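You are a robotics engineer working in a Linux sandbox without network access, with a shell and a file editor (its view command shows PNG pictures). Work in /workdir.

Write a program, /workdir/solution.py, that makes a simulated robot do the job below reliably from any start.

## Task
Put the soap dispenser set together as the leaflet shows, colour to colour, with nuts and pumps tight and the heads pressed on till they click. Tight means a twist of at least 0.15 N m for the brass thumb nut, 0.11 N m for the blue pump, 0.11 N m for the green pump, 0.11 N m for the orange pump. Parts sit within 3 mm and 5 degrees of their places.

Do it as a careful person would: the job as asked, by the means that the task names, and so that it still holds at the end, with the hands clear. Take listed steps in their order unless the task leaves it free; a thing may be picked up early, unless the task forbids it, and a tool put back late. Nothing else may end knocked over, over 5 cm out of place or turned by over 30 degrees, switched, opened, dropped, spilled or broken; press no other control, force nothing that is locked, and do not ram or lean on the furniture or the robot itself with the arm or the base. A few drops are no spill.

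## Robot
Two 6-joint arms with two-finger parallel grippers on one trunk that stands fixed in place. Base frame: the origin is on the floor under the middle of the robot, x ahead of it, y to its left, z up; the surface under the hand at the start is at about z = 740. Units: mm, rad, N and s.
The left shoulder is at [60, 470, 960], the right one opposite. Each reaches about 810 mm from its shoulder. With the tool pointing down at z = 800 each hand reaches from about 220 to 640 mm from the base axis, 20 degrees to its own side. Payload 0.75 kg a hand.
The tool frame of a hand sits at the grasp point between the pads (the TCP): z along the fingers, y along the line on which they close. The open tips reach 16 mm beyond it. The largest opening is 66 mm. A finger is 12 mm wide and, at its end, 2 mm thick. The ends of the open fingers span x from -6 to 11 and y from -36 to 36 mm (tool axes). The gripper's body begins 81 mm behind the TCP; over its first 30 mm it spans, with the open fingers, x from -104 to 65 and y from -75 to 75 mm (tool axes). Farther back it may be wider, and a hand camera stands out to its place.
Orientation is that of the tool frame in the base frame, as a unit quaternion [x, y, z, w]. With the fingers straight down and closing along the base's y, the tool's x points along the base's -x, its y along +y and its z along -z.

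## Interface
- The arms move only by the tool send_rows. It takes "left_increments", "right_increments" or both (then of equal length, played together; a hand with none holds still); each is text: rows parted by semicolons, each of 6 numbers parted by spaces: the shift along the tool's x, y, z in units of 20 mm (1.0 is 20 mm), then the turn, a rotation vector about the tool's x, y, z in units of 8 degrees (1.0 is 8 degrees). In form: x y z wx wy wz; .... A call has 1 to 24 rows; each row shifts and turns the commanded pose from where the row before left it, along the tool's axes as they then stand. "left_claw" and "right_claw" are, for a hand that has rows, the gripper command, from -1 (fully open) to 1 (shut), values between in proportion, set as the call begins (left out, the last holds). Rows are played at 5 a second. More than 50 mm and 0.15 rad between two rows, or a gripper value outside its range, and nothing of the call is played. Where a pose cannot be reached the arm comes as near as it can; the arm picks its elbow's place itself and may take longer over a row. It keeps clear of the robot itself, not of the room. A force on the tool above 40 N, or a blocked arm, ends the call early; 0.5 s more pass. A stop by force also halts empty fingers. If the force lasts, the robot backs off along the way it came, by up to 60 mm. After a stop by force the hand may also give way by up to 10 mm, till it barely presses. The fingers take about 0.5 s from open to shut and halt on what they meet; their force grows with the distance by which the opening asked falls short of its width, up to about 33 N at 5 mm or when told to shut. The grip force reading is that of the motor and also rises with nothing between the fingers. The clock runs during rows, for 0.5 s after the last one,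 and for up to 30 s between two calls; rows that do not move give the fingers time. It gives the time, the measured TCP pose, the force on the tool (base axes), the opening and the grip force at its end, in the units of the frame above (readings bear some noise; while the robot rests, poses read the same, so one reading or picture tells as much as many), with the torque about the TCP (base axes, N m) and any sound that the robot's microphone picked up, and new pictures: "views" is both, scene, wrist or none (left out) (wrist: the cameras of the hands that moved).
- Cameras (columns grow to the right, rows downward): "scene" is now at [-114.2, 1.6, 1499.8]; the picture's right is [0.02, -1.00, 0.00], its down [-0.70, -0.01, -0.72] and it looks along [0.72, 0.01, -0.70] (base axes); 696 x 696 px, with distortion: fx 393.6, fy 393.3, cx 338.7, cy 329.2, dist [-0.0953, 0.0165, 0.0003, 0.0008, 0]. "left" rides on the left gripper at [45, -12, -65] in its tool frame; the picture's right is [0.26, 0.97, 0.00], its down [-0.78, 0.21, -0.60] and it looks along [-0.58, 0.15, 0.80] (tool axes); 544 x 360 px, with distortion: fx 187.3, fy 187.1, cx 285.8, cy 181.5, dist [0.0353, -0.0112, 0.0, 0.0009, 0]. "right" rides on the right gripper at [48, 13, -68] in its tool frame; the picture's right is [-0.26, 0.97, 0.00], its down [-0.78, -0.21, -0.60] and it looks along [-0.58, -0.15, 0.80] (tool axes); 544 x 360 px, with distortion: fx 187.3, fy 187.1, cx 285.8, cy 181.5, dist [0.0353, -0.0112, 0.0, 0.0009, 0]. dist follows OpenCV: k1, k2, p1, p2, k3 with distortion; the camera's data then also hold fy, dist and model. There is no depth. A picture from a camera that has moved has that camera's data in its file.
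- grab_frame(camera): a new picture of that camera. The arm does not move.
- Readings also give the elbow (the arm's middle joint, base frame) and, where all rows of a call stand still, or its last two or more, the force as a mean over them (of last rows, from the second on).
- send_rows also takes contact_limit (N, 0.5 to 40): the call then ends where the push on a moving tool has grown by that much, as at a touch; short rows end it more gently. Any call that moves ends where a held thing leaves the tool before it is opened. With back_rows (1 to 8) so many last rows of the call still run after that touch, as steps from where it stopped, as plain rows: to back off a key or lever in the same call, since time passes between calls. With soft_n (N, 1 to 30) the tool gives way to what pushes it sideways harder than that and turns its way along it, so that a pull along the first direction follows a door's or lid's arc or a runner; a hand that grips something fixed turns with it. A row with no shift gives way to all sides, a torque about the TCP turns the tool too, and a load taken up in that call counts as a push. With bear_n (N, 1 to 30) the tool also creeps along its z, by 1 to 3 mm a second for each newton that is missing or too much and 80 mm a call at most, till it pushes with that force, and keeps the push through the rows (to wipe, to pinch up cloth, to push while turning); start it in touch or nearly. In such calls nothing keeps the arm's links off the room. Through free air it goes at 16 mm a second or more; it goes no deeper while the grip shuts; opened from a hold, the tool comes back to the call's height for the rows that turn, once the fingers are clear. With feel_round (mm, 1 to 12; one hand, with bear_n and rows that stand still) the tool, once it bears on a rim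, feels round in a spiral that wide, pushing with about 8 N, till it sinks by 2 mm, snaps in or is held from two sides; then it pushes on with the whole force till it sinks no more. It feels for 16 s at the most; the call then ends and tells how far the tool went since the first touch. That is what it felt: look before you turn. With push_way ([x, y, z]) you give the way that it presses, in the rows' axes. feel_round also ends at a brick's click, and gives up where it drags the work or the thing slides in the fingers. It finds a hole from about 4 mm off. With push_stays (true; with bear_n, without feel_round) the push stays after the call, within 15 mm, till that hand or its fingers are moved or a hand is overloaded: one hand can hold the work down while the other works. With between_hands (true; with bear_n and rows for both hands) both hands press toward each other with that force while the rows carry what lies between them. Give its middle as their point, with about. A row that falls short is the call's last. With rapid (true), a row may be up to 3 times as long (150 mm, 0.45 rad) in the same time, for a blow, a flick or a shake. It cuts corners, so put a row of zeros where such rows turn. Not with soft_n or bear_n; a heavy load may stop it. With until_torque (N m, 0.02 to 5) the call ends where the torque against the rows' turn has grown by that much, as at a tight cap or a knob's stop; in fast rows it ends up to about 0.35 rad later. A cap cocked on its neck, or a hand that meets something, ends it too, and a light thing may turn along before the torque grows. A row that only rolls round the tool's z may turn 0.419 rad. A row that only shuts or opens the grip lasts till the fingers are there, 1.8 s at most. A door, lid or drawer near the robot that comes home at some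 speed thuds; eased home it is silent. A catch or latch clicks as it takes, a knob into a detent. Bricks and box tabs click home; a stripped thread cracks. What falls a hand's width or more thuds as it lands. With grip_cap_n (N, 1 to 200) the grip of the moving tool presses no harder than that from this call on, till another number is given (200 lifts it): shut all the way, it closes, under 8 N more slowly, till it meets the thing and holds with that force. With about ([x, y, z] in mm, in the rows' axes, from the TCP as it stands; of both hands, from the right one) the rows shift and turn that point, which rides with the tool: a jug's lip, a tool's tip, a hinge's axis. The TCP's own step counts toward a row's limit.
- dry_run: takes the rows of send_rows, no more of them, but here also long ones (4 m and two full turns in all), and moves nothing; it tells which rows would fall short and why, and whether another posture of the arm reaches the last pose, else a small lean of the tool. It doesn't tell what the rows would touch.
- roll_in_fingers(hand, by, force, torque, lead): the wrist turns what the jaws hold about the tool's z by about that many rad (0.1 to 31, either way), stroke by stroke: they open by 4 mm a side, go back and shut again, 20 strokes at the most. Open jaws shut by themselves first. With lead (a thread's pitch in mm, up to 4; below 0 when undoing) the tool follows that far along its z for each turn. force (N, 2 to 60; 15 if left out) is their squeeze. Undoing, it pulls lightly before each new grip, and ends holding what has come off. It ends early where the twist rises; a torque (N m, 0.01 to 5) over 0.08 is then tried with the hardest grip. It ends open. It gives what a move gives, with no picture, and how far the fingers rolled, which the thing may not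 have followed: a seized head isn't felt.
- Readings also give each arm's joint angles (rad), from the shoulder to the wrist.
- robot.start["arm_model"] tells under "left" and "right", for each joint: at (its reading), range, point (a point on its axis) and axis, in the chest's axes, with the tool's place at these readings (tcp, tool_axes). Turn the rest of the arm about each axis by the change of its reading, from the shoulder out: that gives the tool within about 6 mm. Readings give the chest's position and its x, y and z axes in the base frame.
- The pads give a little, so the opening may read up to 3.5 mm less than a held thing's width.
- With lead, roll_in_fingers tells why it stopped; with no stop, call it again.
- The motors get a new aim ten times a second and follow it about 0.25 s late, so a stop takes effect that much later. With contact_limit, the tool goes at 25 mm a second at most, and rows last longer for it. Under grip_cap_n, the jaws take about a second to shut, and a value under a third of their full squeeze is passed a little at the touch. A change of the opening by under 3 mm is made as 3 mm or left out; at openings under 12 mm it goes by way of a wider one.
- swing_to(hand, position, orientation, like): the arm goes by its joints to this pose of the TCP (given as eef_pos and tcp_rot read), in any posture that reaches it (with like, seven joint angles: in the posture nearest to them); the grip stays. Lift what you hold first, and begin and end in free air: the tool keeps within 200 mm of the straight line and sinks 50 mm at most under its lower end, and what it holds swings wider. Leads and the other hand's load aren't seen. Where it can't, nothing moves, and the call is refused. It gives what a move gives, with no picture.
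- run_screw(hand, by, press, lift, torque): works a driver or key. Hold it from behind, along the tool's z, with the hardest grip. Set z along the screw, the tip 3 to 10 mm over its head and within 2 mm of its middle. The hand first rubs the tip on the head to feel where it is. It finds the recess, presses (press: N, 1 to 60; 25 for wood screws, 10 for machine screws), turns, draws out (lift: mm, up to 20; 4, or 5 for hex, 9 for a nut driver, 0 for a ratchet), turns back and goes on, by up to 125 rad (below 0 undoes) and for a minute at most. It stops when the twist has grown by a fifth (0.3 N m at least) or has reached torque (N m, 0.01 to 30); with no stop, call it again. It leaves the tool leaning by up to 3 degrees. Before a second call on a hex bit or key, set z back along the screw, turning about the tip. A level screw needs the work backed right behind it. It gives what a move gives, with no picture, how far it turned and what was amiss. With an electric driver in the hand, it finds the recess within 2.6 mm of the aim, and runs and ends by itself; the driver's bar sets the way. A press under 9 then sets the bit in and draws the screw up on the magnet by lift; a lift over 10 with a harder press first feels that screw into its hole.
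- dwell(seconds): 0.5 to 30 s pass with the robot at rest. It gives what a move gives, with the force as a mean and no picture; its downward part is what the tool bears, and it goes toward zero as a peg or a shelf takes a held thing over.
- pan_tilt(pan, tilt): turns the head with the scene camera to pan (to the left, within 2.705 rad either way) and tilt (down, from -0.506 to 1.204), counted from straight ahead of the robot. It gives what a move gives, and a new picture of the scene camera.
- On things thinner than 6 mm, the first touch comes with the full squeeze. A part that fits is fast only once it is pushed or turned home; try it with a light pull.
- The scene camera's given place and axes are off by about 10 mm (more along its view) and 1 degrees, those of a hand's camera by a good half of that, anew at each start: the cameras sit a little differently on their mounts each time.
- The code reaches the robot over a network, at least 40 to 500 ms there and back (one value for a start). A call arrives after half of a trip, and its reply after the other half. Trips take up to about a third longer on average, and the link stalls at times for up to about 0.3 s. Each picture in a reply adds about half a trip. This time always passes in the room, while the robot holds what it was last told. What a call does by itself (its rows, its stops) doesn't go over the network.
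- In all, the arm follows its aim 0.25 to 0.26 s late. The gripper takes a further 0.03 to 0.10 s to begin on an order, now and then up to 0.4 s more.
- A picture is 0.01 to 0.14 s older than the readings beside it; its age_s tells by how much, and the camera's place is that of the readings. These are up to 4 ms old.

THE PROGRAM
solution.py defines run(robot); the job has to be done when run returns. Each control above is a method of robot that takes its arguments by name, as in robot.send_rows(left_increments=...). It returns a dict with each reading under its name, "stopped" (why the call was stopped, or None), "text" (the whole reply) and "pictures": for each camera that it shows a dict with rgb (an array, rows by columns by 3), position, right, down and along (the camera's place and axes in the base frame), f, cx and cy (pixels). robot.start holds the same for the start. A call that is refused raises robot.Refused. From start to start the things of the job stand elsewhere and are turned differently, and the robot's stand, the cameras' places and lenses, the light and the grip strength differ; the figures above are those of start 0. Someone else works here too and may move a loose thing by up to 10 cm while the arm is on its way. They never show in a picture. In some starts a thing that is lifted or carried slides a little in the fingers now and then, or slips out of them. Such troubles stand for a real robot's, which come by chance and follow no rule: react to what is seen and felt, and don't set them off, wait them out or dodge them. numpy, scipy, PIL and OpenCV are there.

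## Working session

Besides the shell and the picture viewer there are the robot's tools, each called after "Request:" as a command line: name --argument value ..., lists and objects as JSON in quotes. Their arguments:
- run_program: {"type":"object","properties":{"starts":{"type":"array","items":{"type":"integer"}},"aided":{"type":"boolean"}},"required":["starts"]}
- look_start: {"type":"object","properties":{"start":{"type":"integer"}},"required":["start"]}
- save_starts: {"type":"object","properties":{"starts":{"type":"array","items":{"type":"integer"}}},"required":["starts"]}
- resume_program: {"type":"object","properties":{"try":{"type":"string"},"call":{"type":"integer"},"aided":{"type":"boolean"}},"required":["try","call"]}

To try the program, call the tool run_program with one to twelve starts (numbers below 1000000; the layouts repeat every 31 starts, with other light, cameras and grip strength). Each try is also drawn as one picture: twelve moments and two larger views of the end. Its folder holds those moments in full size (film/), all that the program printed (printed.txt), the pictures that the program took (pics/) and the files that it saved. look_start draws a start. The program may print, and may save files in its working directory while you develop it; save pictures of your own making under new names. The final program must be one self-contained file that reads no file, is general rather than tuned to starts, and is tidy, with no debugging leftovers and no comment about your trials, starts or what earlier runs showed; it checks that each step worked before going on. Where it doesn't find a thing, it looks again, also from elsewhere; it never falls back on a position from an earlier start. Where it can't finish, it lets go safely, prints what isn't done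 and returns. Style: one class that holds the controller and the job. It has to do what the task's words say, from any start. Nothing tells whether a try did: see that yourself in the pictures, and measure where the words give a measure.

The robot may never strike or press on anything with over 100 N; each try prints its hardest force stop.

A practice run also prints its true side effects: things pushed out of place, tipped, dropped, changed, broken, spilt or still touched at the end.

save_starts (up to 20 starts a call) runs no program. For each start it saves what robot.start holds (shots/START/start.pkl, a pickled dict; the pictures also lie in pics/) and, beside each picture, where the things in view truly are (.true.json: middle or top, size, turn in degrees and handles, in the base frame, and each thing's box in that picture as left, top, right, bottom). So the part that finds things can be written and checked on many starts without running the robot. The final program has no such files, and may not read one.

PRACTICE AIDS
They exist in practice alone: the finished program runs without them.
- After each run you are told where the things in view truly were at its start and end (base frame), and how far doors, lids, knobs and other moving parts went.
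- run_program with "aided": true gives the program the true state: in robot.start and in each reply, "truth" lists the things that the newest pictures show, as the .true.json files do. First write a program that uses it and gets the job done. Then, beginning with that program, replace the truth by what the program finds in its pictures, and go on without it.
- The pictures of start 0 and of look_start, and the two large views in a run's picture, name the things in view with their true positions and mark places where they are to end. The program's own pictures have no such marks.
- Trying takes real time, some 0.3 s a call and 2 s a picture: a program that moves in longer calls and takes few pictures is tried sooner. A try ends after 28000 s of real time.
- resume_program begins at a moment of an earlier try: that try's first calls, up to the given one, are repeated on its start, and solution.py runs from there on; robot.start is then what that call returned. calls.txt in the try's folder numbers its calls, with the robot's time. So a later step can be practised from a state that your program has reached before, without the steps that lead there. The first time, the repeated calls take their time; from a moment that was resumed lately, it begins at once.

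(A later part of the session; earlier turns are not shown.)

```bash
cd /workdir && cat src/c_vision.py src/c_wsearch.py
```

```text
# ----------------------------------------------------------------- pictures

CHROMA = {"blue": (-0.75, -0.25, 1.0), "green": (-0.7, 1.0, -0.3), "orange": (1.0, -0.6, -0.4),
          "brass": (0.4, 0.6, -1.0), "wood": (1.0, 0.0, -1.0), "white": (0.33, 0.33, 0.33),
          "metal": (0.33, 0.33, 0.33), "dark": (-0.33, -0.33, -0.33)}
HUES = {"blue": (200, 240, 0.45), "green": (105, 165, 0.33), "orange": (8, 29, 0.62),
        "brass": (36, 56, 0.55), "wood": (22, 42, 0.25)}
WORKSPACE = ((480, 30), (290, 660))


def new_view(picture, T, near=True):
    """A picture with its lens and pose; colours are scaled so that the table is grey 128."""
    rgb = picture["rgb"].astype(np.float32)
    pixels = rgb[::3, ::3].reshape(-1, 3)
    light = pixels.mean(1)
    pixels = pixels[light > 0.7 * np.percentile(light, 85)]
    return Record(rgb=rgb * (128 / np.median(pixels, 0)), T=T, lens=np.array(picture["dist"], float),
                  K=np.array([[picture["f"], 0, picture["cx"]], [0, picture["fy"], picture["cy"]], [0, 0, 1]]),
                  hidden=np.zeros(rgb.shape[:2], np.uint8), layers={}, near=near)


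def camera_pose(view, offset, mount):
    return forward(view.hand, view.joints + offset) @ mount


def layer(view, colour):
    """A picture that is high inside things of a colour."""
    if colour not in view.layers:
        view.layers[colour] = view.rgb @ np.array(CHROMA[colour], np.float32)
    return view.layers[colour]


def colour_mask(view, colour):
    if ("mask", colour) not in view.layers:
        if "hsv" not in view.layers:
            view.layers["hsv"] = cv2.cvtColor(cv2.GaussianBlur(view.rgb, (0, 0), 0.6), cv2.COLOR_RGB2HSV)
        hue, saturation, value = cv2.split(view.layers["hsv"])
        low, high, vivid = HUES[colour]
        view.layers["mask", colour] = ((hue > low) & (hue < high) & (saturation > vivid)
                                       & (saturation * value > 20)).astype(np.uint8)
    return view.layers["mask", colour]


def project(view, points, T=None):
    """Pixels of points that are given in the frame T (the base frame if left out)."""
    seen = apply(inverse(view.T) if T is None else inverse(view.T) @ T, points)
    return to_pixels(view, seen)


def to_pixels(view, seen):
    depth = np.maximum(seen[..., 2], 1e-2)
    x, y = seen[..., 0] / depth, seen[..., 1] / depth
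    k1, k2, p1, p2 = view.lens[:4]
    r = np.minimum(x * x + y * y, 3.6)
    gain = 1 + k1 * r + k2 * r * r + p1 * 2 * np.clip(y, -2, 2) + p2 * 2 * np.clip(x, -2, 2)
    return np.stack([view.K[0, 0] * (x * gain + p2 * r) + view.K[0, 2],
                     view.K[1, 1] * (y * gain + p1 * r) + view.K[1, 2]], -1).clip(-9000, 9000)


def on_level(view, pixel, height):
    """Where the ray through a pixel meets a level plane; None if it looks above it."""
    x, y = cv2.undistortPoints(np.array([[pixel]], float), view.K, view.lens)[0, 0]
    ray = view.T[:3, :3] @ [x, y, 1]
    scale = (height - view.T[2, 3]) / ray[2]
    return view.T[:3, 3] + scale * ray if scale > 0 else None


def sample(image, pixels, order=1):
    return map_coordinates(image, [pixels[..., 1], pixels[..., 0]], order=order, mode="nearest")


def in_sight(view, pixels, border=3):
    height, width = view.hidden.shape
    return ((pixels > border).all(-1) & (pixels < [width - 1 - border, height - 1 - border]).all(-1)
            & (sample(view.hidden, pixels, 0) == 0))


def paint(image, view, pieces, T, value=1, origin=(0, 0)):
    """Fills the outlines of pieces into an image whose corner lies at a pixel of the view."""
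    relative = inverse(view.T) @ T
    for piece in pieces:
        points = piece.corners
        if piece.radius > 25:
            points = np.vstack([points, along_edges(piece.start, piece.end, 4.0)[0]])
        seen = apply(relative, points)
        seen = seen[seen[:, 2] > 3]
        if len(seen) > 2:
            outline = cv2.convexHull(((to_pixels(view, seen) - origin) * 16).astype(np.int32))
            cv2.fillConvexPoly(image, outline, value, shift=4)
    return image


def unobstructed(view, points, blockers, margin=1.0):
    """Which points of the base frame the camera sees past these things."""
    free = np.ones(len(points), bool)
    for thing in blockers:
        back = inverse(thing.T)
        eye, local = apply(back, view.T[:3, 3]), apply(back, points)
        for piece in thing.shape.pieces:
            free &= ~pierces(piece, eye, local, 0.995, margin)
    return free


def outline(view, shape, T, blockers=(), spacing=2.5):
    """The visible outline of a shape: points in its frame, their outward normals in the picture, colours."""
    eye = apply(inverse(T), view.T[:3, 3])
    found = []
    for piece in shape.pieces:
        rim = (piece.near[:, :3] @ eye + piece.near[:, 3] > 0) != (piece.far[:, :3] @ eye + piece.far[:, 3] > 0)
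        if piece.colour is None or not rim.any():
            continue
        step = spacing * max(np.linalg.norm(piece.centre - eye), 60) / view.K[0, 0]
        points, edge = along_edges(piece.start[rim], piece.end[rim], step)
        across = unit(np.cross((piece.end - piece.start)[rim][edge], points - eye))
        across *= np.sign((across * (points - piece.centre)).sum(1))[:, None]
        keep = distance_to(shape.blank, points) > 0 if shape.blank else np.ones(len(points), bool)
        for other in shape.pieces:
            if other is not piece:
                alike = other.colour == piece.colour
                keep &= ~pierces(other, eye, points, *((9.0, -0.05) if alike else (0.998, 0.3)))
        found.append((points[keep], (piece.end - piece.start)[rim][edge][keep], across[keep],
                      np.full(keep.sum(), piece.colour, object)))
    for x, y, z, radius in shape.holes:
        if unit(eye - (x, y, z))[2] * (1 if z else -1) < 0.2:
            continue
        across = ring(1, 1, 0, sides=int(8 + 1.5 * radius))
        found.append(((x, y, z) + radius * across, np.cross(UP, across), across, np.full(len(across), "metal", object)))
    points, tangents, across, colours = (np.concatenate(part) for part in zip(*found))
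    pixels = project(view, points, T)
    normals = unit((project(view, points + 0.2 * unit(tangents), T) - pixels) @ [[0, 1], [-1, 0]])
    normals *= np.sign((normals * (project(view, points + 0.2 * across, T) - pixels)).sum(1))[:, None]
    keep = in_sight(view, pixels) & (apply(inverse(view.T) @ T, points)[:, 2] > 10)
    keep[keep] = unobstructed(view, apply(T, points[keep]), blockers)
    return points[keep], pixels[keep], normals[keep], colours[keep]


def match_edges(view, shape, T, reach, blockers=()):
    """Pairs the outline with the nearest fitting edges of the picture, up to reach pixels away."""
    points, pixels, normals, colours = outline(view, shape, T, blockers)
    steps = np.arange(-reach - 1.5, reach + 1.6, 0.5)
    lines = pixels[:, None] + steps[:, None] * normals[:, None]
    sideways = (normals @ [[0, 1], [-1, 0]])[:, None]
    fall = np.zeros((len(points), len(steps) - 4))
    for colour in set(colours):
        mine = colours == colour
        profile = sum(sample(layer(view, colour), lines[mine] + k * sideways[mine]) for k in (-0.8, 0, 0.8)) / 3
        drop = profile[:, :-4] - profile[:, 4:]
        if colour == "dark":
            drop *= profile[:, :-4] > -75
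        fall[mine] = np.abs(drop) if colour == "metal" else drop
    steps = steps[2:-2]
    peak = (fall[:, 1:-1] >= fall[:, :-2]) & (fall[:, 1:-1] > fall[:, 2:])
    best = 1 + np.argmax(peak * fall[:, 1:-1] * (1 - 0.6 * (steps[1:-1] / (reach + 0.5)) ** 2), 1)
    row = np.arange(len(best))
    before, top, after = fall[row, best - 1], fall[row, best], fall[row, best + 1]
    offset = steps[best] + 0.25 * np.clip((before - after) / (before - 2 * top + after - 1e-9), -1, 1)
    edges = pixels + offset[:, None] * normals
    weight = np.clip((top - 5) / 15, 0, 1) * peak[row, best - 1] * in_sight(view, edges)
    return Record(view=view, points=points, normals=normals, edges=edges, weight=weight,
                  offset=offset, colours=colours)


def edge_gaps(match, relative, swell=0.0):
    """Weighted pixel gaps between matched edges and the outline at a pose in the camera's frame."""
    pixels = to_pixels(match.view, apply(relative, match.points))
    return match.weight * (((pixels - match.edges) * match.normals).sum(1) + swell)


def robust_fit(gaps, guess, mean, spread, tolerance, rounds=3):
    """Gauss-Newton on pixel gaps with a prior; outliers count less. Gives values and their spread."""
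    x = np.array(guess, float)
    for _ in range(rounds):
        r = gaps(x)
        J = np.stack([(gaps(x + 1e-3 * step) - r) / 1e-3 for step in np.diag(spread)], 1)
        w = 1.5 / (1 + (r / tolerance) ** 2) ** 2 / max(tolerance, 0.8) ** 2
        normal = J.T @ (J * w[:, None]) + np.eye(len(x))
        x -= spread * np.linalg.solve(normal, J.T @ (w * r) + (x - mean) / spread)
    return x, spread * np.sqrt(np.diag(np.linalg.inv(normal)))


def fit_shape(views, shape, place, spread, reaches=(6, 4, 3, 2), blockers=(), swell=(0.0, 0.8)):
    """Fits the pose place(x) of a shape to pictures; x is near zero, within about its spread.

    Blur and shading move all edges in or out a little. That swell, given as mean and spread in pixels,
    is fitted too, so that it isn't taken for a change of distance.
    """
    spread = np.r_[spread, swell[1]]
    x = mean = np.r_[np.zeros(len(spread) - 1), swell[0]]
    for reach in reaches:
        matches = [match_edges(view, shape, place(x[:-1]), reach, blockers) for view in views]
        backs = [inverse(view.T) for view in views]

        def gaps(values):
            T = place(values[:-1])
            return np.concatenate([edge_gaps(m, back @ T, values[-1]) for m, back in zip(matches, backs)])

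        x, doubt = robust_fit(gaps, x, mean, spread, 0.35 * reach + 0.3)
    hits = np.concatenate([m.weight * (np.abs(m.offset - np.clip(x[-1], -0.7, 0.7)) < 1.2) for m in matches])
    return Record(T=place(x[:-1]), x=x[:-1], swell=x[-1], doubt=doubt, share=hits.sum() / (len(hits) + 10))


def match_fingers(views, mount):
    """The open fingers' edges in a blend of views, in which all that lies behind them is blurred away."""
    blend = Record(**vars(views[0]))
    blend.rgb = np.sort([view.rgb for view in views], 0)[2 * len(views) // 3]
    blend.hidden, blend.layers, blend.T = np.zeros_like(blend.hidden), {}, mount
    paint(blend.hidden, blend, [box((-17, 18), (side * 34, side * 58), (-32, -15), None) for side in (1, -1)], np.eye(4))
    fit = fit_shape([blend], finger_ends(OPEN), lambda x: pose(None, x), (5, 5, 5), (24, 12, 6, 3, 2))
    return match_edges(blend, finger_ends(OPEN), fit.T, 2)


def level_grid(centre, reach, height, cell):
    """Points of a level plane around a centre, as rows along x and columns along y."""
    xs, ys = (middle + np.arange(-half, half + 1, cell) for middle, half in zip(centre, reach))
    return np.stack(np.broadcast_arrays(xs[:, None], ys, height), -1)


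def from_above(view, image, grid):
    """An image of a view as it lies on a level grid, and how well the camera sees each point."""
    seen = apply(inverse(view.T), grid)
    pixels = to_pixels(view, seen).astype(np.float32)
    free = cv2.remap(1 - view.hidden, pixels, None, cv2.INTER_NEAREST) * (seen[..., 2] > 20)
    sharpness = np.clip(2.5 - np.linalg.norm(seen, axis=-1) / view.K[0, 0] / 2.0, 0, 1) if view.near else 1.0
    return cv2.remap(image, pixels, None, cv2.INTER_LINEAR), cv2.erode(free, None) * np.float32(sharpness)


def peaks(score, count, apart):
    """Rows and columns of the highest places of a map."""
    score = score.copy()
    for _ in range(count):
        row, column = np.unravel_index(score.argmax(), score.shape)
        yield row, column
        score[max(row - apart, 0):row + apart + 1, max(column - apart, 0):column + apart + 1] = -np.inf


def plate_guesses(views, shape, height, centre, reach, count=4, cell=4.0):
    """Likely poses of a long flat thing, from the edges that the views show at the levels of its plates."""
    plates = [piece for piece in shape.pieces if piece.half[0] > 15 and piece.half[1] > 50]
    maps = []
    for plate in plates:
        grid = level_grid(centre, np.add(reach, 170), height + plate.centre[2] + plate.half[2], cell)
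        total, seen = 0, 0.7
        for view in views:
            image, weight = from_above(view, cv2.GaussianBlur(layer(view, "white"), (0, 0), 0.8), grid)
            slope = (cv2.Sobel(image, -1, 0, 1) + 1j * cv2.Sobel(image, -1, 1, 0)) / 8
            total, seen = total + weight * slope ** 2 / (np.abs(slope) ** 2 + 9), seen + weight
        maps.append(total / seen)
    headings = np.radians(np.arange(-90, 90, 2.5))
    u, v = np.mgrid[-168:169:cell, -168:169:cell]
    scores = np.zeros((len(headings),) + grid.shape[:2], np.float32)
    for score, angle in zip(scores, headings):
        x, y = np.abs(u * np.cos(angle) + v * np.sin(angle)), np.abs(v * np.cos(angle) - u * np.sin(angle))
        for plate, edges in zip(plates, maps):
            sides = np.exp(-((x - plate.half[0]) / cell) ** 2) * (y < plate.half[1])
            ends = np.exp(-((y - plate.half[1]) / cell) ** 2) * (x < plate.half[0])
            score += cv2.filter2D((edges * np.exp(-2j * angle)).real.astype(np.float32), -1,
                                  (sides - 2 * ends).astype(np.float32), borderType=cv2.BORDER_CONSTANT)
    best = np.where((np.abs(grid[..., :2] - centre) <= reach).all(-1), scores.max(0), -1e6)
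    return [pose(rot_z(headings[scores[:, i, j].argmax()]), (*grid[i, j, :2], height))
            for i, j in peaks(best, count, 3)]


def best_views(views, point, count):
    """The nearest views that show a point."""
    showing = [view for view in views if apply(inverse(view.T), point)[2] > 10
               and in_sight(view, project(view, point[None]), 8)[0]]
    return sorted(showing, key=lambda view: np.linalg.norm(view.T[:3, 3] - point))[:count]


def fit_level(views, shape, T, spread=(8, 8, 0.3, 0.06), **options):
    """Fits the place and heading of a thing that stands level."""
    return fit_shape(views, shape, lambda x: nudged(T, np.r_[x[:3], 0, 0, x[3]]), spread, **options)


def find_plate(views, shape, height, centre, reach, blockers=()):
    fits = []
    for T in plate_guesses(views, shape, height, centre, reach):
        chosen = best_views(views, apply(T, shape.pieces[0].centre), 6) or views[:1]
        fits.append(fit_level(chosen, shape, T, blockers=blockers))
    return max(fits, key=lambda fit: fit.share)


def find_leaflet(views, stand):
    """The leaflet leans behind the stand; where it isn't seen, that space is kept clear all the same."""
    usual = stand @ pose(None, (170, 0, 0))
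    views = sorted(views, key=lambda view: -len(outline(view, LEAFLET, usual)[0]))[:8:2]
    reaches = (12, 7, 4, 2) if views[0].near else (6, 4, 2)
    best = max((fit_level(views, LEAFLET, stand @ pose(None, (x, y, 0)), (20, 20, 0.3, 0.1), reaches=reaches)
                for x in range(115, 270, 25) for y in range(-140, 141, 28)), key=lambda fit: fit.share)
    return best.T if best.share > 0.4 else usual


def ground(things, point):
    """The height of the table, or of a low plate on it, under a point."""
    tops = [TABLE]
    for thing in things:
        local = apply(inverse(thing.T), point)
        tops += [thing.T[2, 3] + piece.centre[2] + piece.half[2] for piece in thing.shape.pieces
                 if piece.half[:2].min() > 15 and piece.centre[2] < 20 and thing.shape.kind not in RESTING
                 and (np.abs(local - piece.centre)[:2] < piece.half[:2]).all() and piece.half[2] < 20]
    return max(tops)


def unexplained(view, colour, things):
    """The pixels of a colour that no known thing accounts for, and the pixels that can't tell."""
    known, screened = np.zeros_like(view.hidden), np.zeros_like(view.hidden)
    for thing in things:
        if thing.shape.colour == colour or thing.shape.kind == "stand":
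            paint(known, view, thing.shape.coloured, thing.T)
        elif thing.shape.high[2] > 100 and thing.shape is not LEAFLET:
            paint(screened, view, [piece for piece in thing.shape.pieces if piece.centre[2] > 20], thing.T)
    known = cv2.dilate(known, np.ones((5, 5), np.uint8)) | view.hidden
    mask = colour_mask(view, colour) & (1 - known)
    return mask, known | (screened & (1 - mask))


def colour_spots(views, masks, height, centre, reach, count):
    """Places on a level plane that show a colour in most of the views."""
    grid = level_grid(centre, reach, height, 3.0)
    total, seen = 0, 0.6
    for view, (mask, known) in zip(views, masks):
        image, weight = from_above(view, np.dstack([mask, 1 - known]).astype(np.float32), grid)
        total, seen = total + weight * image[..., 0], seen + weight * image[..., 1]
    score = cv2.GaussianBlur(total / seen, (0, 0), 2.0)
    return [grid[i, j] for i, j in peaks(score, count, 8) if score[i, j] > max(0.06, 0.2 * score.max())]


def overlap(view, mask, known, shape, T):
    """How well a pose's coloured outline covers the pixels near it, and the shift that would centre it on them."""
    middle = apply(T, shape.middle)
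    scale = view.K[0, 0] / apply(inverse(view.T), middle)[2]
    pixel, half = project(view, middle), int(scale * (shape.coloured[0].radius + 22)) + 3
    corner = np.maximum(pixel.astype(int) - half, 0)
    window = np.s_[corner[1]:int(pixel[1]) + half, corner[0]:int(pixel[0]) + half]
    seen, free = mask[window], 1 - known[window]
    drawn = paint(np.zeros_like(seen), view, shape.coloured, T, origin=corner)
    if not seen.any() or not (drawn & free).any():
        return 0.0, np.zeros(3)
    shift = np.mean(np.nonzero(seen), 1) - np.mean(np.nonzero(drawn & free), 1)
    shift = np.clip(shift, -7 * scale, 7 * scale)
    drawn = np.roll(drawn, shift.round().astype(int), (0, 1)) & free
    moved = on_level(view, pixel + shift[::-1], middle[2])
    return (drawn & seen).sum() / (drawn | seen).sum(), np.zeros(3) if moved is None else moved - middle


def tube_contrast(views, poses):
    """For each pose of a pump, how much brighter the views are along its tube than beside it."""
    line = np.array([(0, y, z) for y in (0, 6, -6) for z in range(-95, -20, 5)])
    points = np.array([apply(T, line) for T in poses])
    ridges = []
    for view in views:
        pixels = project(view, points)
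        tube, left, right = np.split(sample(layer(view, "white"), pixels), 3, 1)
        ridges.append(np.clip((tube - np.maximum(left, right)) / 20, 0, 1) * in_sight(view, pixels[:, :tube.shape[1]]))
    return np.mean(ridges, (0, 2))


def fit_part(views, shape, T, spread=None, **options):
    """Fits the whole pose of a part, turning it about its middle; without a spread it rests on something."""
    spread = spread or ((4, 4, 3, 0.06, 0.06, 0.2) if shape.kind == "pump" else (4, 4, 0.8, 0.008, 0.008, 0.2))
    middle = pose(None, shape.middle)
    return fit_shape(views, shape, lambda x: nudged(T @ middle, x) @ inverse(middle), spread, **options)


def fit_grip(view, shape, tool, grip, swell, blockers):
    """Fits a held part near the grip that it had; the fit says if it has turned or slid since."""
    def fit_from(guess, loose):
        start = inverse(pose(None, PAD)) @ grip
        fit = fit_shape([view], shape, lambda x: tool @ pose(None, PAD) @ to_pose(x + guess) @ start,
                        loose * np.array([1, 1, 1, 0.02, 0.03, 0.02]), (8, 5, 3, 2), blockers, swell)
        fit.slid = loose > 1
        return fit

    fits = [fit_from(np.zeros(6), 1)]
    if np.linalg.norm(fits[0].x[:3]) > 2.5 or np.linalg.norm(fits[0].x[3:]) > 0.07:
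        fits = [fit_from(np.zeros(6), 4)]
    if fits[0].share < 0.55:
        fits += [fit_from(size * way, 4) for way in np.diag([5, 0, 5, 0.2, 0.2, 0.2]) if way.any() for size in (1, -1, 2, -2)]
    return max(fits, key=lambda fit: fit.share + 0.1 * (fit is fits[0]))


def part_guesses(views, masks, shape, rest, spot, floor):
    """The headings that best explain the colour at a spot, for a part that rests in a given way."""
    upright = abs(rest[2, 2]) > 0.99
    span = {"nut": 1, "bottle": 180}.get(shape.kind, 360) if upright else 360
    poses = [pose(rot_z(turn)) @ rest for turn in np.radians(np.arange(0, span, 4 if shape.kind == "pump" else 20))]
    poses = [shifted(T, np.r_[(spot - apply(T, shape.middle))[:2], floor]) for T in poses]
    bonus = tube_contrast(views, poses) if shape.kind == "pump" else np.zeros(len(poses))
    guesses = []
    for k in np.argsort(-bonus)[:18]:
        covers, shifts = zip(*(overlap(view, *mask, shape, poses[k]) for view, mask in zip(views, masks)))
        guesses.append((np.mean(covers) + bonus[k], shifted(poses[k], np.average(shifts, 0, np.add(covers, 0.01)))))
    guesses.sort(key=lambda guess: -guess[0])
    rivals = [guess for guess in guesses if np.linalg.norm(to_vector(inverse(guess[1]) @ guesses[0][1])[3:]) > 0.5]
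    return [T for score, T in guesses[:1] + rivals[:1] if score > max(0.15, guesses[0][0] - 0.1)]


def views_of_spot(views, masks, spot, things, count=5):
    """The nearest views that show colour at a spot, with their masks; those with a clear sight come first."""
    around = spot + ring(4, 4, 0, sides=6)
    ranks = {}
    for k, view in enumerate(views):
        pixels = project(view, around)
        if (spot - view.T[:3, 3]) @ view.T[:3, 2] > 10 and (in_sight(view, pixels) * sample(masks[k][0], pixels, 0)).any():
            wide = spot + ring(18, 18, 0, sides=6)
            clear = (in_sight(view, project(view, wide)) & unobstructed(view, wide, things)).mean()
            ranks[k] = np.linalg.norm(view.T[:3, 3] - spot) * (2 - clear)
    chosen = [k for k in sorted(ranks, key=ranks.get)[:count] if ranks[k] < 2.5 * min(ranks.values())]
    return [views[k] for k in chosen], [masks[k] for k in chosen]


def find_part(views, shape, things, centre, reach):
    """The best fit of a part that is none of the known things, scored from 0 to 1; None if no colour shows."""
    masks = [unexplained(view, shape.colour, things) for view in views]
    heights = (TABLE + 70, TABLE + 25) if shape.kind == "bottle" else (TABLE + 15,)
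    fits = []
    for spot in [spot for height in heights for spot in colour_spots(views, masks, height, centre, reach, 4)]:
        near, near_masks = views_of_spot(views, masks, spot, things)
        for way, rest in enumerate(RESTING[shape.kind] if near else ()):
            for T in part_guesses(near, near_masks, shape, rest, spot, ground(things, spot)):
                fit = fit_part(near, shape, T, reaches=(5, 3, 2), blockers=things)
                if shape.kind == "bottle" and fit.share > 0.25:
                    fit = max(fit, fit_part(near, shape, fit.T, reaches=(14, 10, 7, 5, 3, 2), blockers=things),
                              key=lambda fit: fit.share)
                fit.cover = np.mean([overlap(view, *mask, shape, fit.T)[0] for view, mask in zip(near, near_masks)])
                fit.score = fit.share * np.sqrt(fit.cover) * (0.85 if way else 1.0)
                fits.append(fit)
    return max(fits, key=lambda fit: fit.score, default=None)
```

```bash
cd /workdir && cat src/d_plan.py
```

```text
# ----------------------------------------------------------------- planning

ROBOT_FRONT, ROBOT_DECK = 165.0, 850.0
PARKED = np.array([-0.2, -0.25, 1.6, 0.0, 1.4, 0.0])
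STANDOFF, SLACK = 45.0, 12.0
DETOUR, ONWARD_UNKNOWN = 3.0, 25.0
SYMMETRY = {"bottle": 180, "bar": 180, "nut": 10, "pump": 10, "head": 360, "holder": 180, "stand": 180}
LIFT = {"bottle": 45.0, "bar": 45.0, "nut": 30.0, "pump": 115.0, "head": 30.0}
TURNED_WIDTH = {"nut": 24, "pump": 30, "head": 26}
SWEEP = np.array([1.1, 1.0, 0.8, 0.6, 0.7, 0.3])


def clearance(balls, poses, things, floor=TABLE, ample=30.0):
    """For each pose, how far balls that ride on it stay from the table, the robot's deck and the things."""
    points = balls[:, :3] @ poses[:, :3, :3].transpose(0, 2, 1) + poses[:, None, :3, 3]
    radii = balls[:, 3]
    deck = np.maximum(points[..., 0] - ROBOT_FRONT, points[..., 2] - ROBOT_DECK) + 10
    free = np.minimum((np.minimum(points[..., 2] - floor, deck) - radii).min(1), ample)
    low, high = points.min(1) - radii.max() - ample, points.max(1) + radii.max() + ample
    for thing in things:
        corners = apply(thing.T, thing.shape.corners)
        near = np.flatnonzero((low < corners.max(0)).all(1) & (high > corners.min(0)).all(1) & (free > -4))
        local = apply(inverse(thing.T), points[near])
        outside = np.maximum(thing.shape.low - local, local - thing.shape.high).max(2)
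        row, ball = np.nonzero(outside - radii < free[near, None])
        if len(row):
            gaps = np.min([distance_to(piece, local[row, ball]) for piece in thing.shape.pieces], 0)
            np.minimum.at(free, near[row], gaps - radii[ball])
    return free


def grasp(spot, azimuth, tilt, roll, depth=0.0, side=0.0):
    """The tool's pose in a part's frame, from angles in degrees; the pads meet at the spot."""
    axes = rot_z(np.radians(azimuth)) @ rot_x(np.radians(side)) @ tool_axes(0, *np.radians([tilt, roll]))
    return pose(axes, np.array(spot, float) - axes @ (PAD - [0, 0, depth]))


def carried(shape, grip):
    """The balls of a held part in the tool frame."""
    balls = part_balls(shape)
    return np.c_[apply(grip, balls[:, :3]), balls[:, 3]]


def awkwardness(q):
    """A cost of postures near full stretch, a straight wrist or a joint's end; infinite where out of reach."""
    margin = np.minimum(q - JOINT_LOW, JOINT_HIGH - q)[..., 3:].min(-1)
    cost = (8 * np.maximum(1.0 - q[..., 2], 0) + 8 * np.maximum(0.35 - np.abs(q[..., 4]), 0)
            + 15 * np.maximum(0.2 - margin, 0) + 0.6 * (q[..., 4] < 0) + 0.1 * np.abs(q[..., 3]) + 0.05 * np.abs(q[..., 5]))
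    return np.nan_to_num(cost, nan=np.inf)


def rate(hand, poses, balls, things, floor=TABLE, least=1.5, near=None):
    """The best posture for each tool pose, and a cost that is infinite where it is out of reach or not free."""
    options = postures(hand, poses)
    costs = awkwardness(options)
    if near is not None:
        costs += 0.3 * np.nan_to_num(np.abs(options - near)[..., 3:].sum(-1))
    row, flip = np.arange(len(poses)), costs.argmin(1)
    cost = costs[row, flip]
    able = np.flatnonzero(np.isfinite(cost))
    for some in np.split(able, np.arange(500, len(able), 500)) if len(able) and things is not None else ():
        room = clearance(balls, poses[some], things, floor)
        cost[some] += np.where(room < least, np.inf, 15 / np.maximum(room + 1, 1))
    return options[row, flip], cost


def raised(hand, q, rise):
    """A posture like q with the tool higher up, and nearer to the shoulder if it has to be."""
    T = forward(hand, q)
    inward = unit((SHOULDER[hand] - T[:3, 3]) * [1, 1, 0])
    for share in (0, 0.3, 0.7):
        path = joint_path(hand, straight(T, shifted(T, rise * (UP + share * inward)), 25), q)
        if path and path[-1][2] > min(q[2], 0.6):
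            return path[-1]
    return np.maximum(q - [0, rise / 450, 0, 0, 0, 0], JOINT_LOW)


def route(hand, start, goal, balls, things, floor=TABLE):
    """Postures to swing through from one to another, no higher than need be; None if there is no free way."""
    def room(stops):
        steps = [np.linspace(a, b, int(np.abs((b - a) * SWEEP).max() / 0.04) + 2) for a, b in zip(stops, stops[1:])]
        return clearance(balls, np.array([forward(hand, q) for q in np.vstack(steps)]), things, floor).min()

    needs = [min(room([q, q]) - 2, 20) for q in (start, goal)]
    if room([start, goal]) >= min(needs) and (min(needs) >= 16 or np.abs(goal - start).max() < 0.3):
        return [goal]
    ends = [[], []]
    for rise in (30, 60, 100, 150, 210, 280):
        for side, q in enumerate((start, goal)):
            high = raised(hand, q, rise)
            if room([q, high]) >= needs[side]:
                ends[side].append(high)
        for way in ([*ends[0][-1:], goal], [*ends[1][-1:], goal], [*ends[0][-1:], *ends[1][-1:], goal]):
            high = ([start] * (len(way) < 3) + way)[:2 + (len(way) < 3)]
            if len(way) > 1 and room([start] + way) >= min(needs) and room(high) >= 16:
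                return way
    return None


def way_out(hand, q, balls, things, ways):
    """Of ways, each a list of shifts from the tool's pose at q, the one with most room; None if none is free."""
    T = forward(hand, q)
    least = min(clearance(balls, T[None], things)[0] - 1.0, 1.0)
    best, most = None, -np.inf
    for rank, shifts in enumerate(ways):
        stops = [T] + [shifted(T, shift) for shift in shifts]
        poses = [step for a, b in zip(stops, stops[1:]) for step in straight(a, b, 7)]
        path = joint_path(hand, poses, q)
        room = clearance(balls, np.array(poses), things)
        if path and room.min() >= least and room[-1] > 6:
            worth = np.minimum(room, 6).mean() + np.minimum(room, 1).min() + 0.3 * min(room[-1], 18) - 0.1 * rank
            if worth > most:
                best, most = Record(stops=stops[1:], q=path[-1]), worth
    return best


def ways_back(T):
    """Ways for an empty hand to come to a grasp or to leave it."""
    back = -STANDOFF * T[:3, 2]
    return [[back, back + 25 * UP], [back], [back, 2 * back], [back, back + 60 * UP], [back, 3 * back],
            [back, back + 110 * UP], [back / 2, back / 2 + 60 * UP]]


def ways_up(T):
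    """Ways to take a part from where it lies."""
    level = [np.array([np.cos(a), np.sin(a), 0]) for a in np.arange(0, 6.2, np.pi / 4)]
    return ([[50 * UP], [130 * UP], [15 * UP, 15 * UP - 70 * T[:3, 2]], [4 * UP, 4 * UP - 110 * T[:3, 2]]]
            + [[6 * UP, 6 * UP + far * way, 50 * UP + far * way] for far in (25, 70) for way in level])


def aimed_at(target, distance, azimuths, tilts, rolls):
    """Tool poses that point at a target, from angles in degrees."""
    axes = [tool_axes(*np.radians([a, t, r])) for a in azimuths for t in tilts for r in rolls]
    return np.array([pose(R, target - distance * R[:, 2]) for R in axes])


def grasp_rows(kind):
    """The grasps of a kind of thing. Those that can't fit a part serve to fetch it out of a tight place."""
    def family(spot, width, cost, tilts, azimuths=(0,), skews=(0,), sides=(0,), depths=(0,), fits=-1, wider=0):
        return [Record(pose=grasp(spot, azimuth, tilt, roll + skew, depth, side), width=width, fits=tilt <= fits,
                       opening=width + SLACK + wider + abs(skew) // 4,
                       cost=cost + abs(skew) / 12 + abs(side) / 8 - depth / 3)
                for azimuth in azimuths for tilt in tilts for roll in (0, 180)
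                for skew in skews for side in sides for depth in depths]

    def either_way(*azimuths):
        return sorted({(sign * azimuth + half) % 360 for azimuth in azimuths for sign in (1, -1) for half in (0, 180)})

    if kind == "holder":
        return [row for y in (103, -103) for z in (45, 60) for row in family((-8, y, z), 4, 0, range(35, 86, 5), wider=6)]
    if kind == "stand":
        return family((0, POSTS[0], 80), 13, 0, range(40, 81, 10), range(0, 360, 15), wider=6)
    if kind == "bottle":
        return family((0, 0, 109), 22, 0, range(0, 121, 10), range(0, 180, 10), fits=90)
    if kind == "bar":
        return [row for y in (0, -15, 15) for tilt in range(0, 46, 3)
                for row in family((0, y, 3), 42, abs(y) / 5 + tilt / 40, [tilt], [90], depths=(0, -5.5), fits=90)]
    if kind == "nut":
        return (family((0, 0, 12), 24, 0, range(0, 181, 5), fits=90)
                + family((0, 0, 12), 24, 1, range(20, 56, 5), skews=(-36, -24, -12, 12, 24, 36), depths=(-3,)))
    if kind == "pump":
        across = range(35, 146, 10)
        return (family((0, 0, 9), 30, 0, range(30, 151, 6), fits=90) + family((0, 0, -10), 12, 1.5, across)
                + family((0, 0, 9), 30, 1.5, across, skews=(-28, -14, 14, 28)) + family((0, 0, 35), 8, 5, across)
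                + [row for z in (-38, -60, -86) for row in family((0, 0, z), 4, 2 - z / 25, across, skews=range(-40, 41, 20))])
    cap, spout, steep = (0, 0, 17), (25, 0, 18.2), [*range(0, 56, 10), *range(130, 181, 10)]
    return ([row for skew in (0, 10, 20)
             for row in family(cap, 26, skew / 20, range(0, 181, 10), either_way(skew), depths=(0, -3.5), fits=90)]
            + family(cap, 26, 1, steep, either_way(0, 15, 30), sides=(-24, -12, 12, 24), depths=(-1.5,), wider=2)
            + family(cap, 26, 3, steep, either_way(33, 46), depths=(0, -3.5), wider=12)
            + family((11.2, 0, 18), 48, 5, steep, either_way(90, 75), depths=(-2,))
            + family(spout, 10, 4, steep, either_way(0, 15, 30), depths=(-3,), wider=2)
            + family((0, 0, 5), 16, 0, range(110, 181, 10), either_way(60, 75, 90))
            + family((23, 0, 18.2), 6, -9, [0], range(-30, 211, 15), sides=[90], fits=90))


def table_of(kind, rows):
    """Grasps as arrays, each in all the turns that leave the thing the same."""
    spins = np.array([pose(rot_z(np.radians(turn))) for turn in range(0, 360, SYMMETRY[kind])])
    poses, widths, openings, costs, fits = (np.array([vars(row)[key] for row in rows])
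                                            for key in ("pose", "width", "opening", "cost", "fits"))
    sight = np.degrees(np.arccos(np.clip(-poses[:, 2, :3] @ unit(PAD - [48, 0, -68]), -1, 1)))
    fitting = np.where(fits, 0.08 * np.maximum(40 - sight, 0) + 0.1 * np.maximum(sight - 75, 0), np.inf)
    return Record(poses=spins[None] @ poses[:, None], widths=widths, openings=openings, costs=costs, fitting=fitting)


@lru_cache(maxsize=None)
def grasp_table(kind):
    """The grasps of a kind of thing that the open hand can take up."""
    aloft = Record(shape=next(shape for shape in SHAPES.values() if shape.kind == kind), T=pose(None, (2000, 0, 2000)))

    def room(row, gap, *backs):
        poses = np.array([aloft.T @ row.pose @ pose(None, -back * UP) for back in backs])
        return clearance(hand_balls(gap), poses, [aloft]).min()

    return table_of(kind, [row for row in grasp_rows(kind) if room(row, row.opening, 0, 10, 25) > 1.5
                           and (row.opening > row.width + SLACK or room(row, row.width, 0) > 1.5 * row.fits - 2.5)])


def hold_costs(hand, table, T, things, lift=12.0, extra=0.0, near=None):
    """Cost and posture of each grasp of a thing at a pose, with room to draw back and lift. Without things, by reach."""
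    tools = T @ table.poses
    cost, q = np.full(tools.shape[:2], np.inf), np.zeros(tools.shape[:2] + (6,))
    corners = np.array([(x, y, z, 1) for x, side, z in ((-110, 18, -98), (62, 20, -74), (0, 70, -80)) for y in (side, -side)])
    able = ((tools[..., 2, :] @ corners.T).min(-1) > TABLE + 8) & np.isfinite(table.costs + extra)[:, None]
    for opening in np.unique(table.openings[able.any(1)]):
        some = able & (table.openings == opening)[:, None]
        q[some], cost[some] = rate(hand, tools[some], hand_balls(opening), things, near=near)
        for away in () if things is None else (tools @ pose(None, -25 * UP), pose(None, lift * UP) @ tools):
            some &= np.isfinite(cost)
            if some.any():
                cost[some] = 0.75 * cost[some] + 0.25 * rate(hand, away[some], hand_balls(opening), things, least=0.5)[1]
    row, spin = np.arange(len(cost)), cost.argmin(1)
    return cost[row, spin] + extra, q[row, spin]


def pick_cost(shape, T, things):
    table = grasp_table(shape.kind)
    return min(hold_costs(hand, table, T, things, extra=table.costs)[0].min() for hand in HANDS)


def fitting_costs(shape, goals, things):
    """For each hand and grasp, the cost of fitting a part at the best of its goals, given as (cost, pose)."""
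    table = grasp_table(shape.kind)
    return {hand: table.costs + np.min([cost + hold_costs(hand, table, T, things, LIFT[shape.kind], table.fitting)[0]
                                        for cost, T in goals], 0) for hand in HANDS}


def free_places(shape, T, things, area):
    """Poses in which a part that is at T could be laid down among the things, each with a cost."""
    spots = level_grid(*WORKSPACE, TABLE, 35).reshape(-1, 3)
    spots = spots[(spots[:, :2] @ area[:, :2].T + area[:, 2]).max(1) < 0]
    rests = RESTING[shape.kind][:1]
    if shape.kind in ("nut", "head") and lean(T) > 45:
        rests = rests + RESTING[shape.kind][-2 if shape.kind == "head" else -1:]
    places = []
    for rest in rests:
        span = SYMMETRY[shape.kind] if rest[2, 2] > 0.99 else 360
        poses = np.array([pose(rot_z(turn), spot) @ rest for spot in spots for turn in np.radians(np.arange(0, span, 45))])
        room = clearance(part_balls(shape), poses, things, floor=0, ample=60)
        best = np.argsort(-room + 0.06 * np.abs(poses[:, 1, 3]))[:400]
        places += [((60 - room[k]) / 30, poses[k]) for k in best if room[k] > 14]
    return places


def stopovers(shape, places, holds, fittings, things):
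    """Of places to lay a part down, some that one of the holds can reach, with the cost of fitting it from there."""
    table = grasp_table(shape.kind)

    def onward(place, among):
        return min(ONWARD_UNKNOWN, *(hold_costs(hand, table, place, among, extra=fittings[hand])[0].min() for hand in HANDS))

    rough = []
    for cost, place in places:
        there = min(hold_costs(hand, grasps, place, None, extra=extra)[0].min() for hand, grasps, extra in holds)
        if np.isfinite(there):
            rough.append((cost + there + onward(place, None), cost, place))
    rough.sort(key=lambda entry: entry[0])
    return [(cost + onward(place, things), place) for _, cost, place in rough[:12] + rough[12:120:6]]


def moves_of(hand, table, costs, q, T):
    return [Record(cost=costs[k], hand=hand, q=q[k], T=T, width=table.widths[k], opening=table.openings[k],
                   fits=np.isfinite(table.fitting[k])) for k in np.flatnonzero(np.isfinite(costs))]


def pick_moves(shape, T, goals, things, later, area):
    """Ways to take a part toward its goals. With later things given, it is only to be set aside for that time."""
    table = grasp_table(shape.kind)
    picks = {hand: hold_costs(hand, table, T, things) for hand in HANDS}
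    fittings = fitting_costs(shape, goals, later or things)
    moves = [move for hand, (costs, q) in picks.items() if not later
             for move in moves_of(hand, table, costs + fittings[hand], q, T)]
    holds = []
    for hand, (costs, _) in picks.items():
        costs = costs + table.costs
        if np.isfinite(costs).any():
            holds.append((hand, table, np.where(costs < np.sort(costs)[:120][-1] + 1e-6, costs, np.inf)))
    if holds and shape is not BAR and not any(move.cost < DETOUR + 3 for move in moves):
        stops = stopovers(shape, free_places(shape, T, things + (later or []), area), holds, fittings, later or things)
        for hand, _, extra in holds if stops else ():
            costs = np.min([cost + hold_costs(hand, table, place, things, 40, extra)[0] for cost, place in stops], 0)
            moves += moves_of(hand, table, DETOUR + costs, picks[hand][1], T)
    return moves


def put_moves(hand, hold, goals, things, lift, extra=0.0):
    """Ways to bring a part that is in a hold to one of its goals."""
    moves = []
    for cost, T in goals:
        costs, q = hold_costs(hand, hold, T, things, lift, cost + extra)
        moves += moves_of(hand, hold, costs, q, forward(hand, q[0]) @ inverse(hold.poses[0, 0]))
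    return moves


def turn_moves(shape, T, angles, things):
    """Ways to turn an upright part in one stroke, by as much as can be of one of some angles."""
    table = grasp_table(shape.kind)
    rows = np.flatnonzero(np.isfinite(table.fitting) & (table.widths == TURNED_WIDTH[shape.kind]))
    rows, spins = (index.ravel() for index in np.meshgrid(rows, np.arange(0, table.poses.shape[1], 2)))
    grasps = table.poses[rows, spins]
    slant = table.costs[rows] + 1.5 / np.maximum(-grasps[:, 2, 2], 0.01) ** 2
    moves = []
    for hand, angle in ((hand, angle) for hand in HANDS for angle in angles):
        turns = np.linspace(0, angle, int(abs(angle) / 0.17) + 2)
        tools = T @ np.array([pose(rot_z(turn)) for turn in turns])[:, None] @ grasps
        q = postures(hand, tools.reshape(-1, 4, 4)).reshape(len(turns), -1, 2, 6)
        costs = awkwardness(q)
        steps = np.cumprod((costs < 5) & (np.abs(np.diff(q, axis=0, prepend=q[:1])).max(-1) < 0.45), 0).sum(0)
        worst = np.take_along_axis(np.maximum.accumulate(costs), np.maximum(steps - 1, 0)[None], 0)[0]
        rough = slant[:, None] + 0.6 * worst + 2.5 * np.abs(angle - turns[steps - 1]) / max(abs(angles[0]) / 4, 0.6)
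        rough[steps < 2] = np.inf
        for k, flip in zip(*np.unravel_index(np.argsort(rough, None)[:60], rough.shape)):
            room = clearance(hand_balls(table.openings[rows[k]]), tools[:steps[k, flip], k], things) if steps[k, flip] else []
            free = int(np.cumprod(np.array(room) > 4).sum())
            if free > 1:
                short = abs(turns[steps[k, flip] - 1] - turns[free - 1]) / max(abs(angles[0]) / 4, 0.6)
                moves.append(Record(cost=rough[k, flip] + 2.5 * short + 10 / room[:free].min(), hand=hand, T=T,
                                    q=q[0, k, flip], width=table.widths[rows[k]], opening=table.openings[rows[k]],
                                    fits=True, angle=turns[free - 1]))
    return moves


def first_free(moves, shape, things, lifted=True):
    """The best of the moves whose grasp can be got at and, if it is to be lifted, left again with the thing."""
    for move in sorted(moves, key=lambda move: move.cost)[:150]:
        tool = forward(move.hand, move.q)
        move.grasp = inverse(move.T) @ tool
        move.entry = way_out(move.hand, move.q, hand_balls(move.opening), things + [Record(shape=shape, T=move.T)],
                             ways_back(tool))
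        if move.entry and lifted:
            laden = np.vstack([hand_balls(move.width), carried(shape, inverse(move.grasp))])
            move.lift = way_out(move.hand, move.q, laden, things, ways_up(tool))
        if move.entry and (not lifted or move.lift):
            return move
    return None


def sweep_room(fixture, goal, thing):
    """How much nearer than is safe a fixture that is dragged to a goal comes to a thing; below zero they touch."""
    poses = np.array([fixture.T] + straight(fixture.T, goal, 12))
    seen = np.array([fixture.T @ inverse(T) @ thing.T for T in poses])
    room = clearance(part_balls(thing.shape), seen + pose(None, (1000, 0, 0)) - np.eye(4),
                     [Record(shape=fixture.shape, T=shifted(fixture.T, (1000, 0, 0)))], floor=0)
    return room.min() - min(room[0] - 1, 4)


def drag_moves(fixture, goal, things):
    """Grasps with which an arm can drag a fixture to a goal."""
    table = grasp_table(fixture.shape.kind)
    moves = []
    for hand in HANDS:
        costs, q = hold_costs(hand, table, fixture.T, things)
        for move in sorted(moves_of(hand, table, costs, q, fixture.T), key=lambda move: move.cost)[:25]:
            hold = inverse(fixture.T) @ forward(hand, move.q)
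            poses = [T @ hold for T in straight(fixture.T, goal, 12)]
            path = joint_path(hand, poses, move.q)
            room = clearance(hand_balls(move.opening), np.array(poses), things).min()
            if path and room > 4:
                move.cost += awkwardness(np.array(path)).max() + 15 / room
                moves.append(move)
    return moves
```

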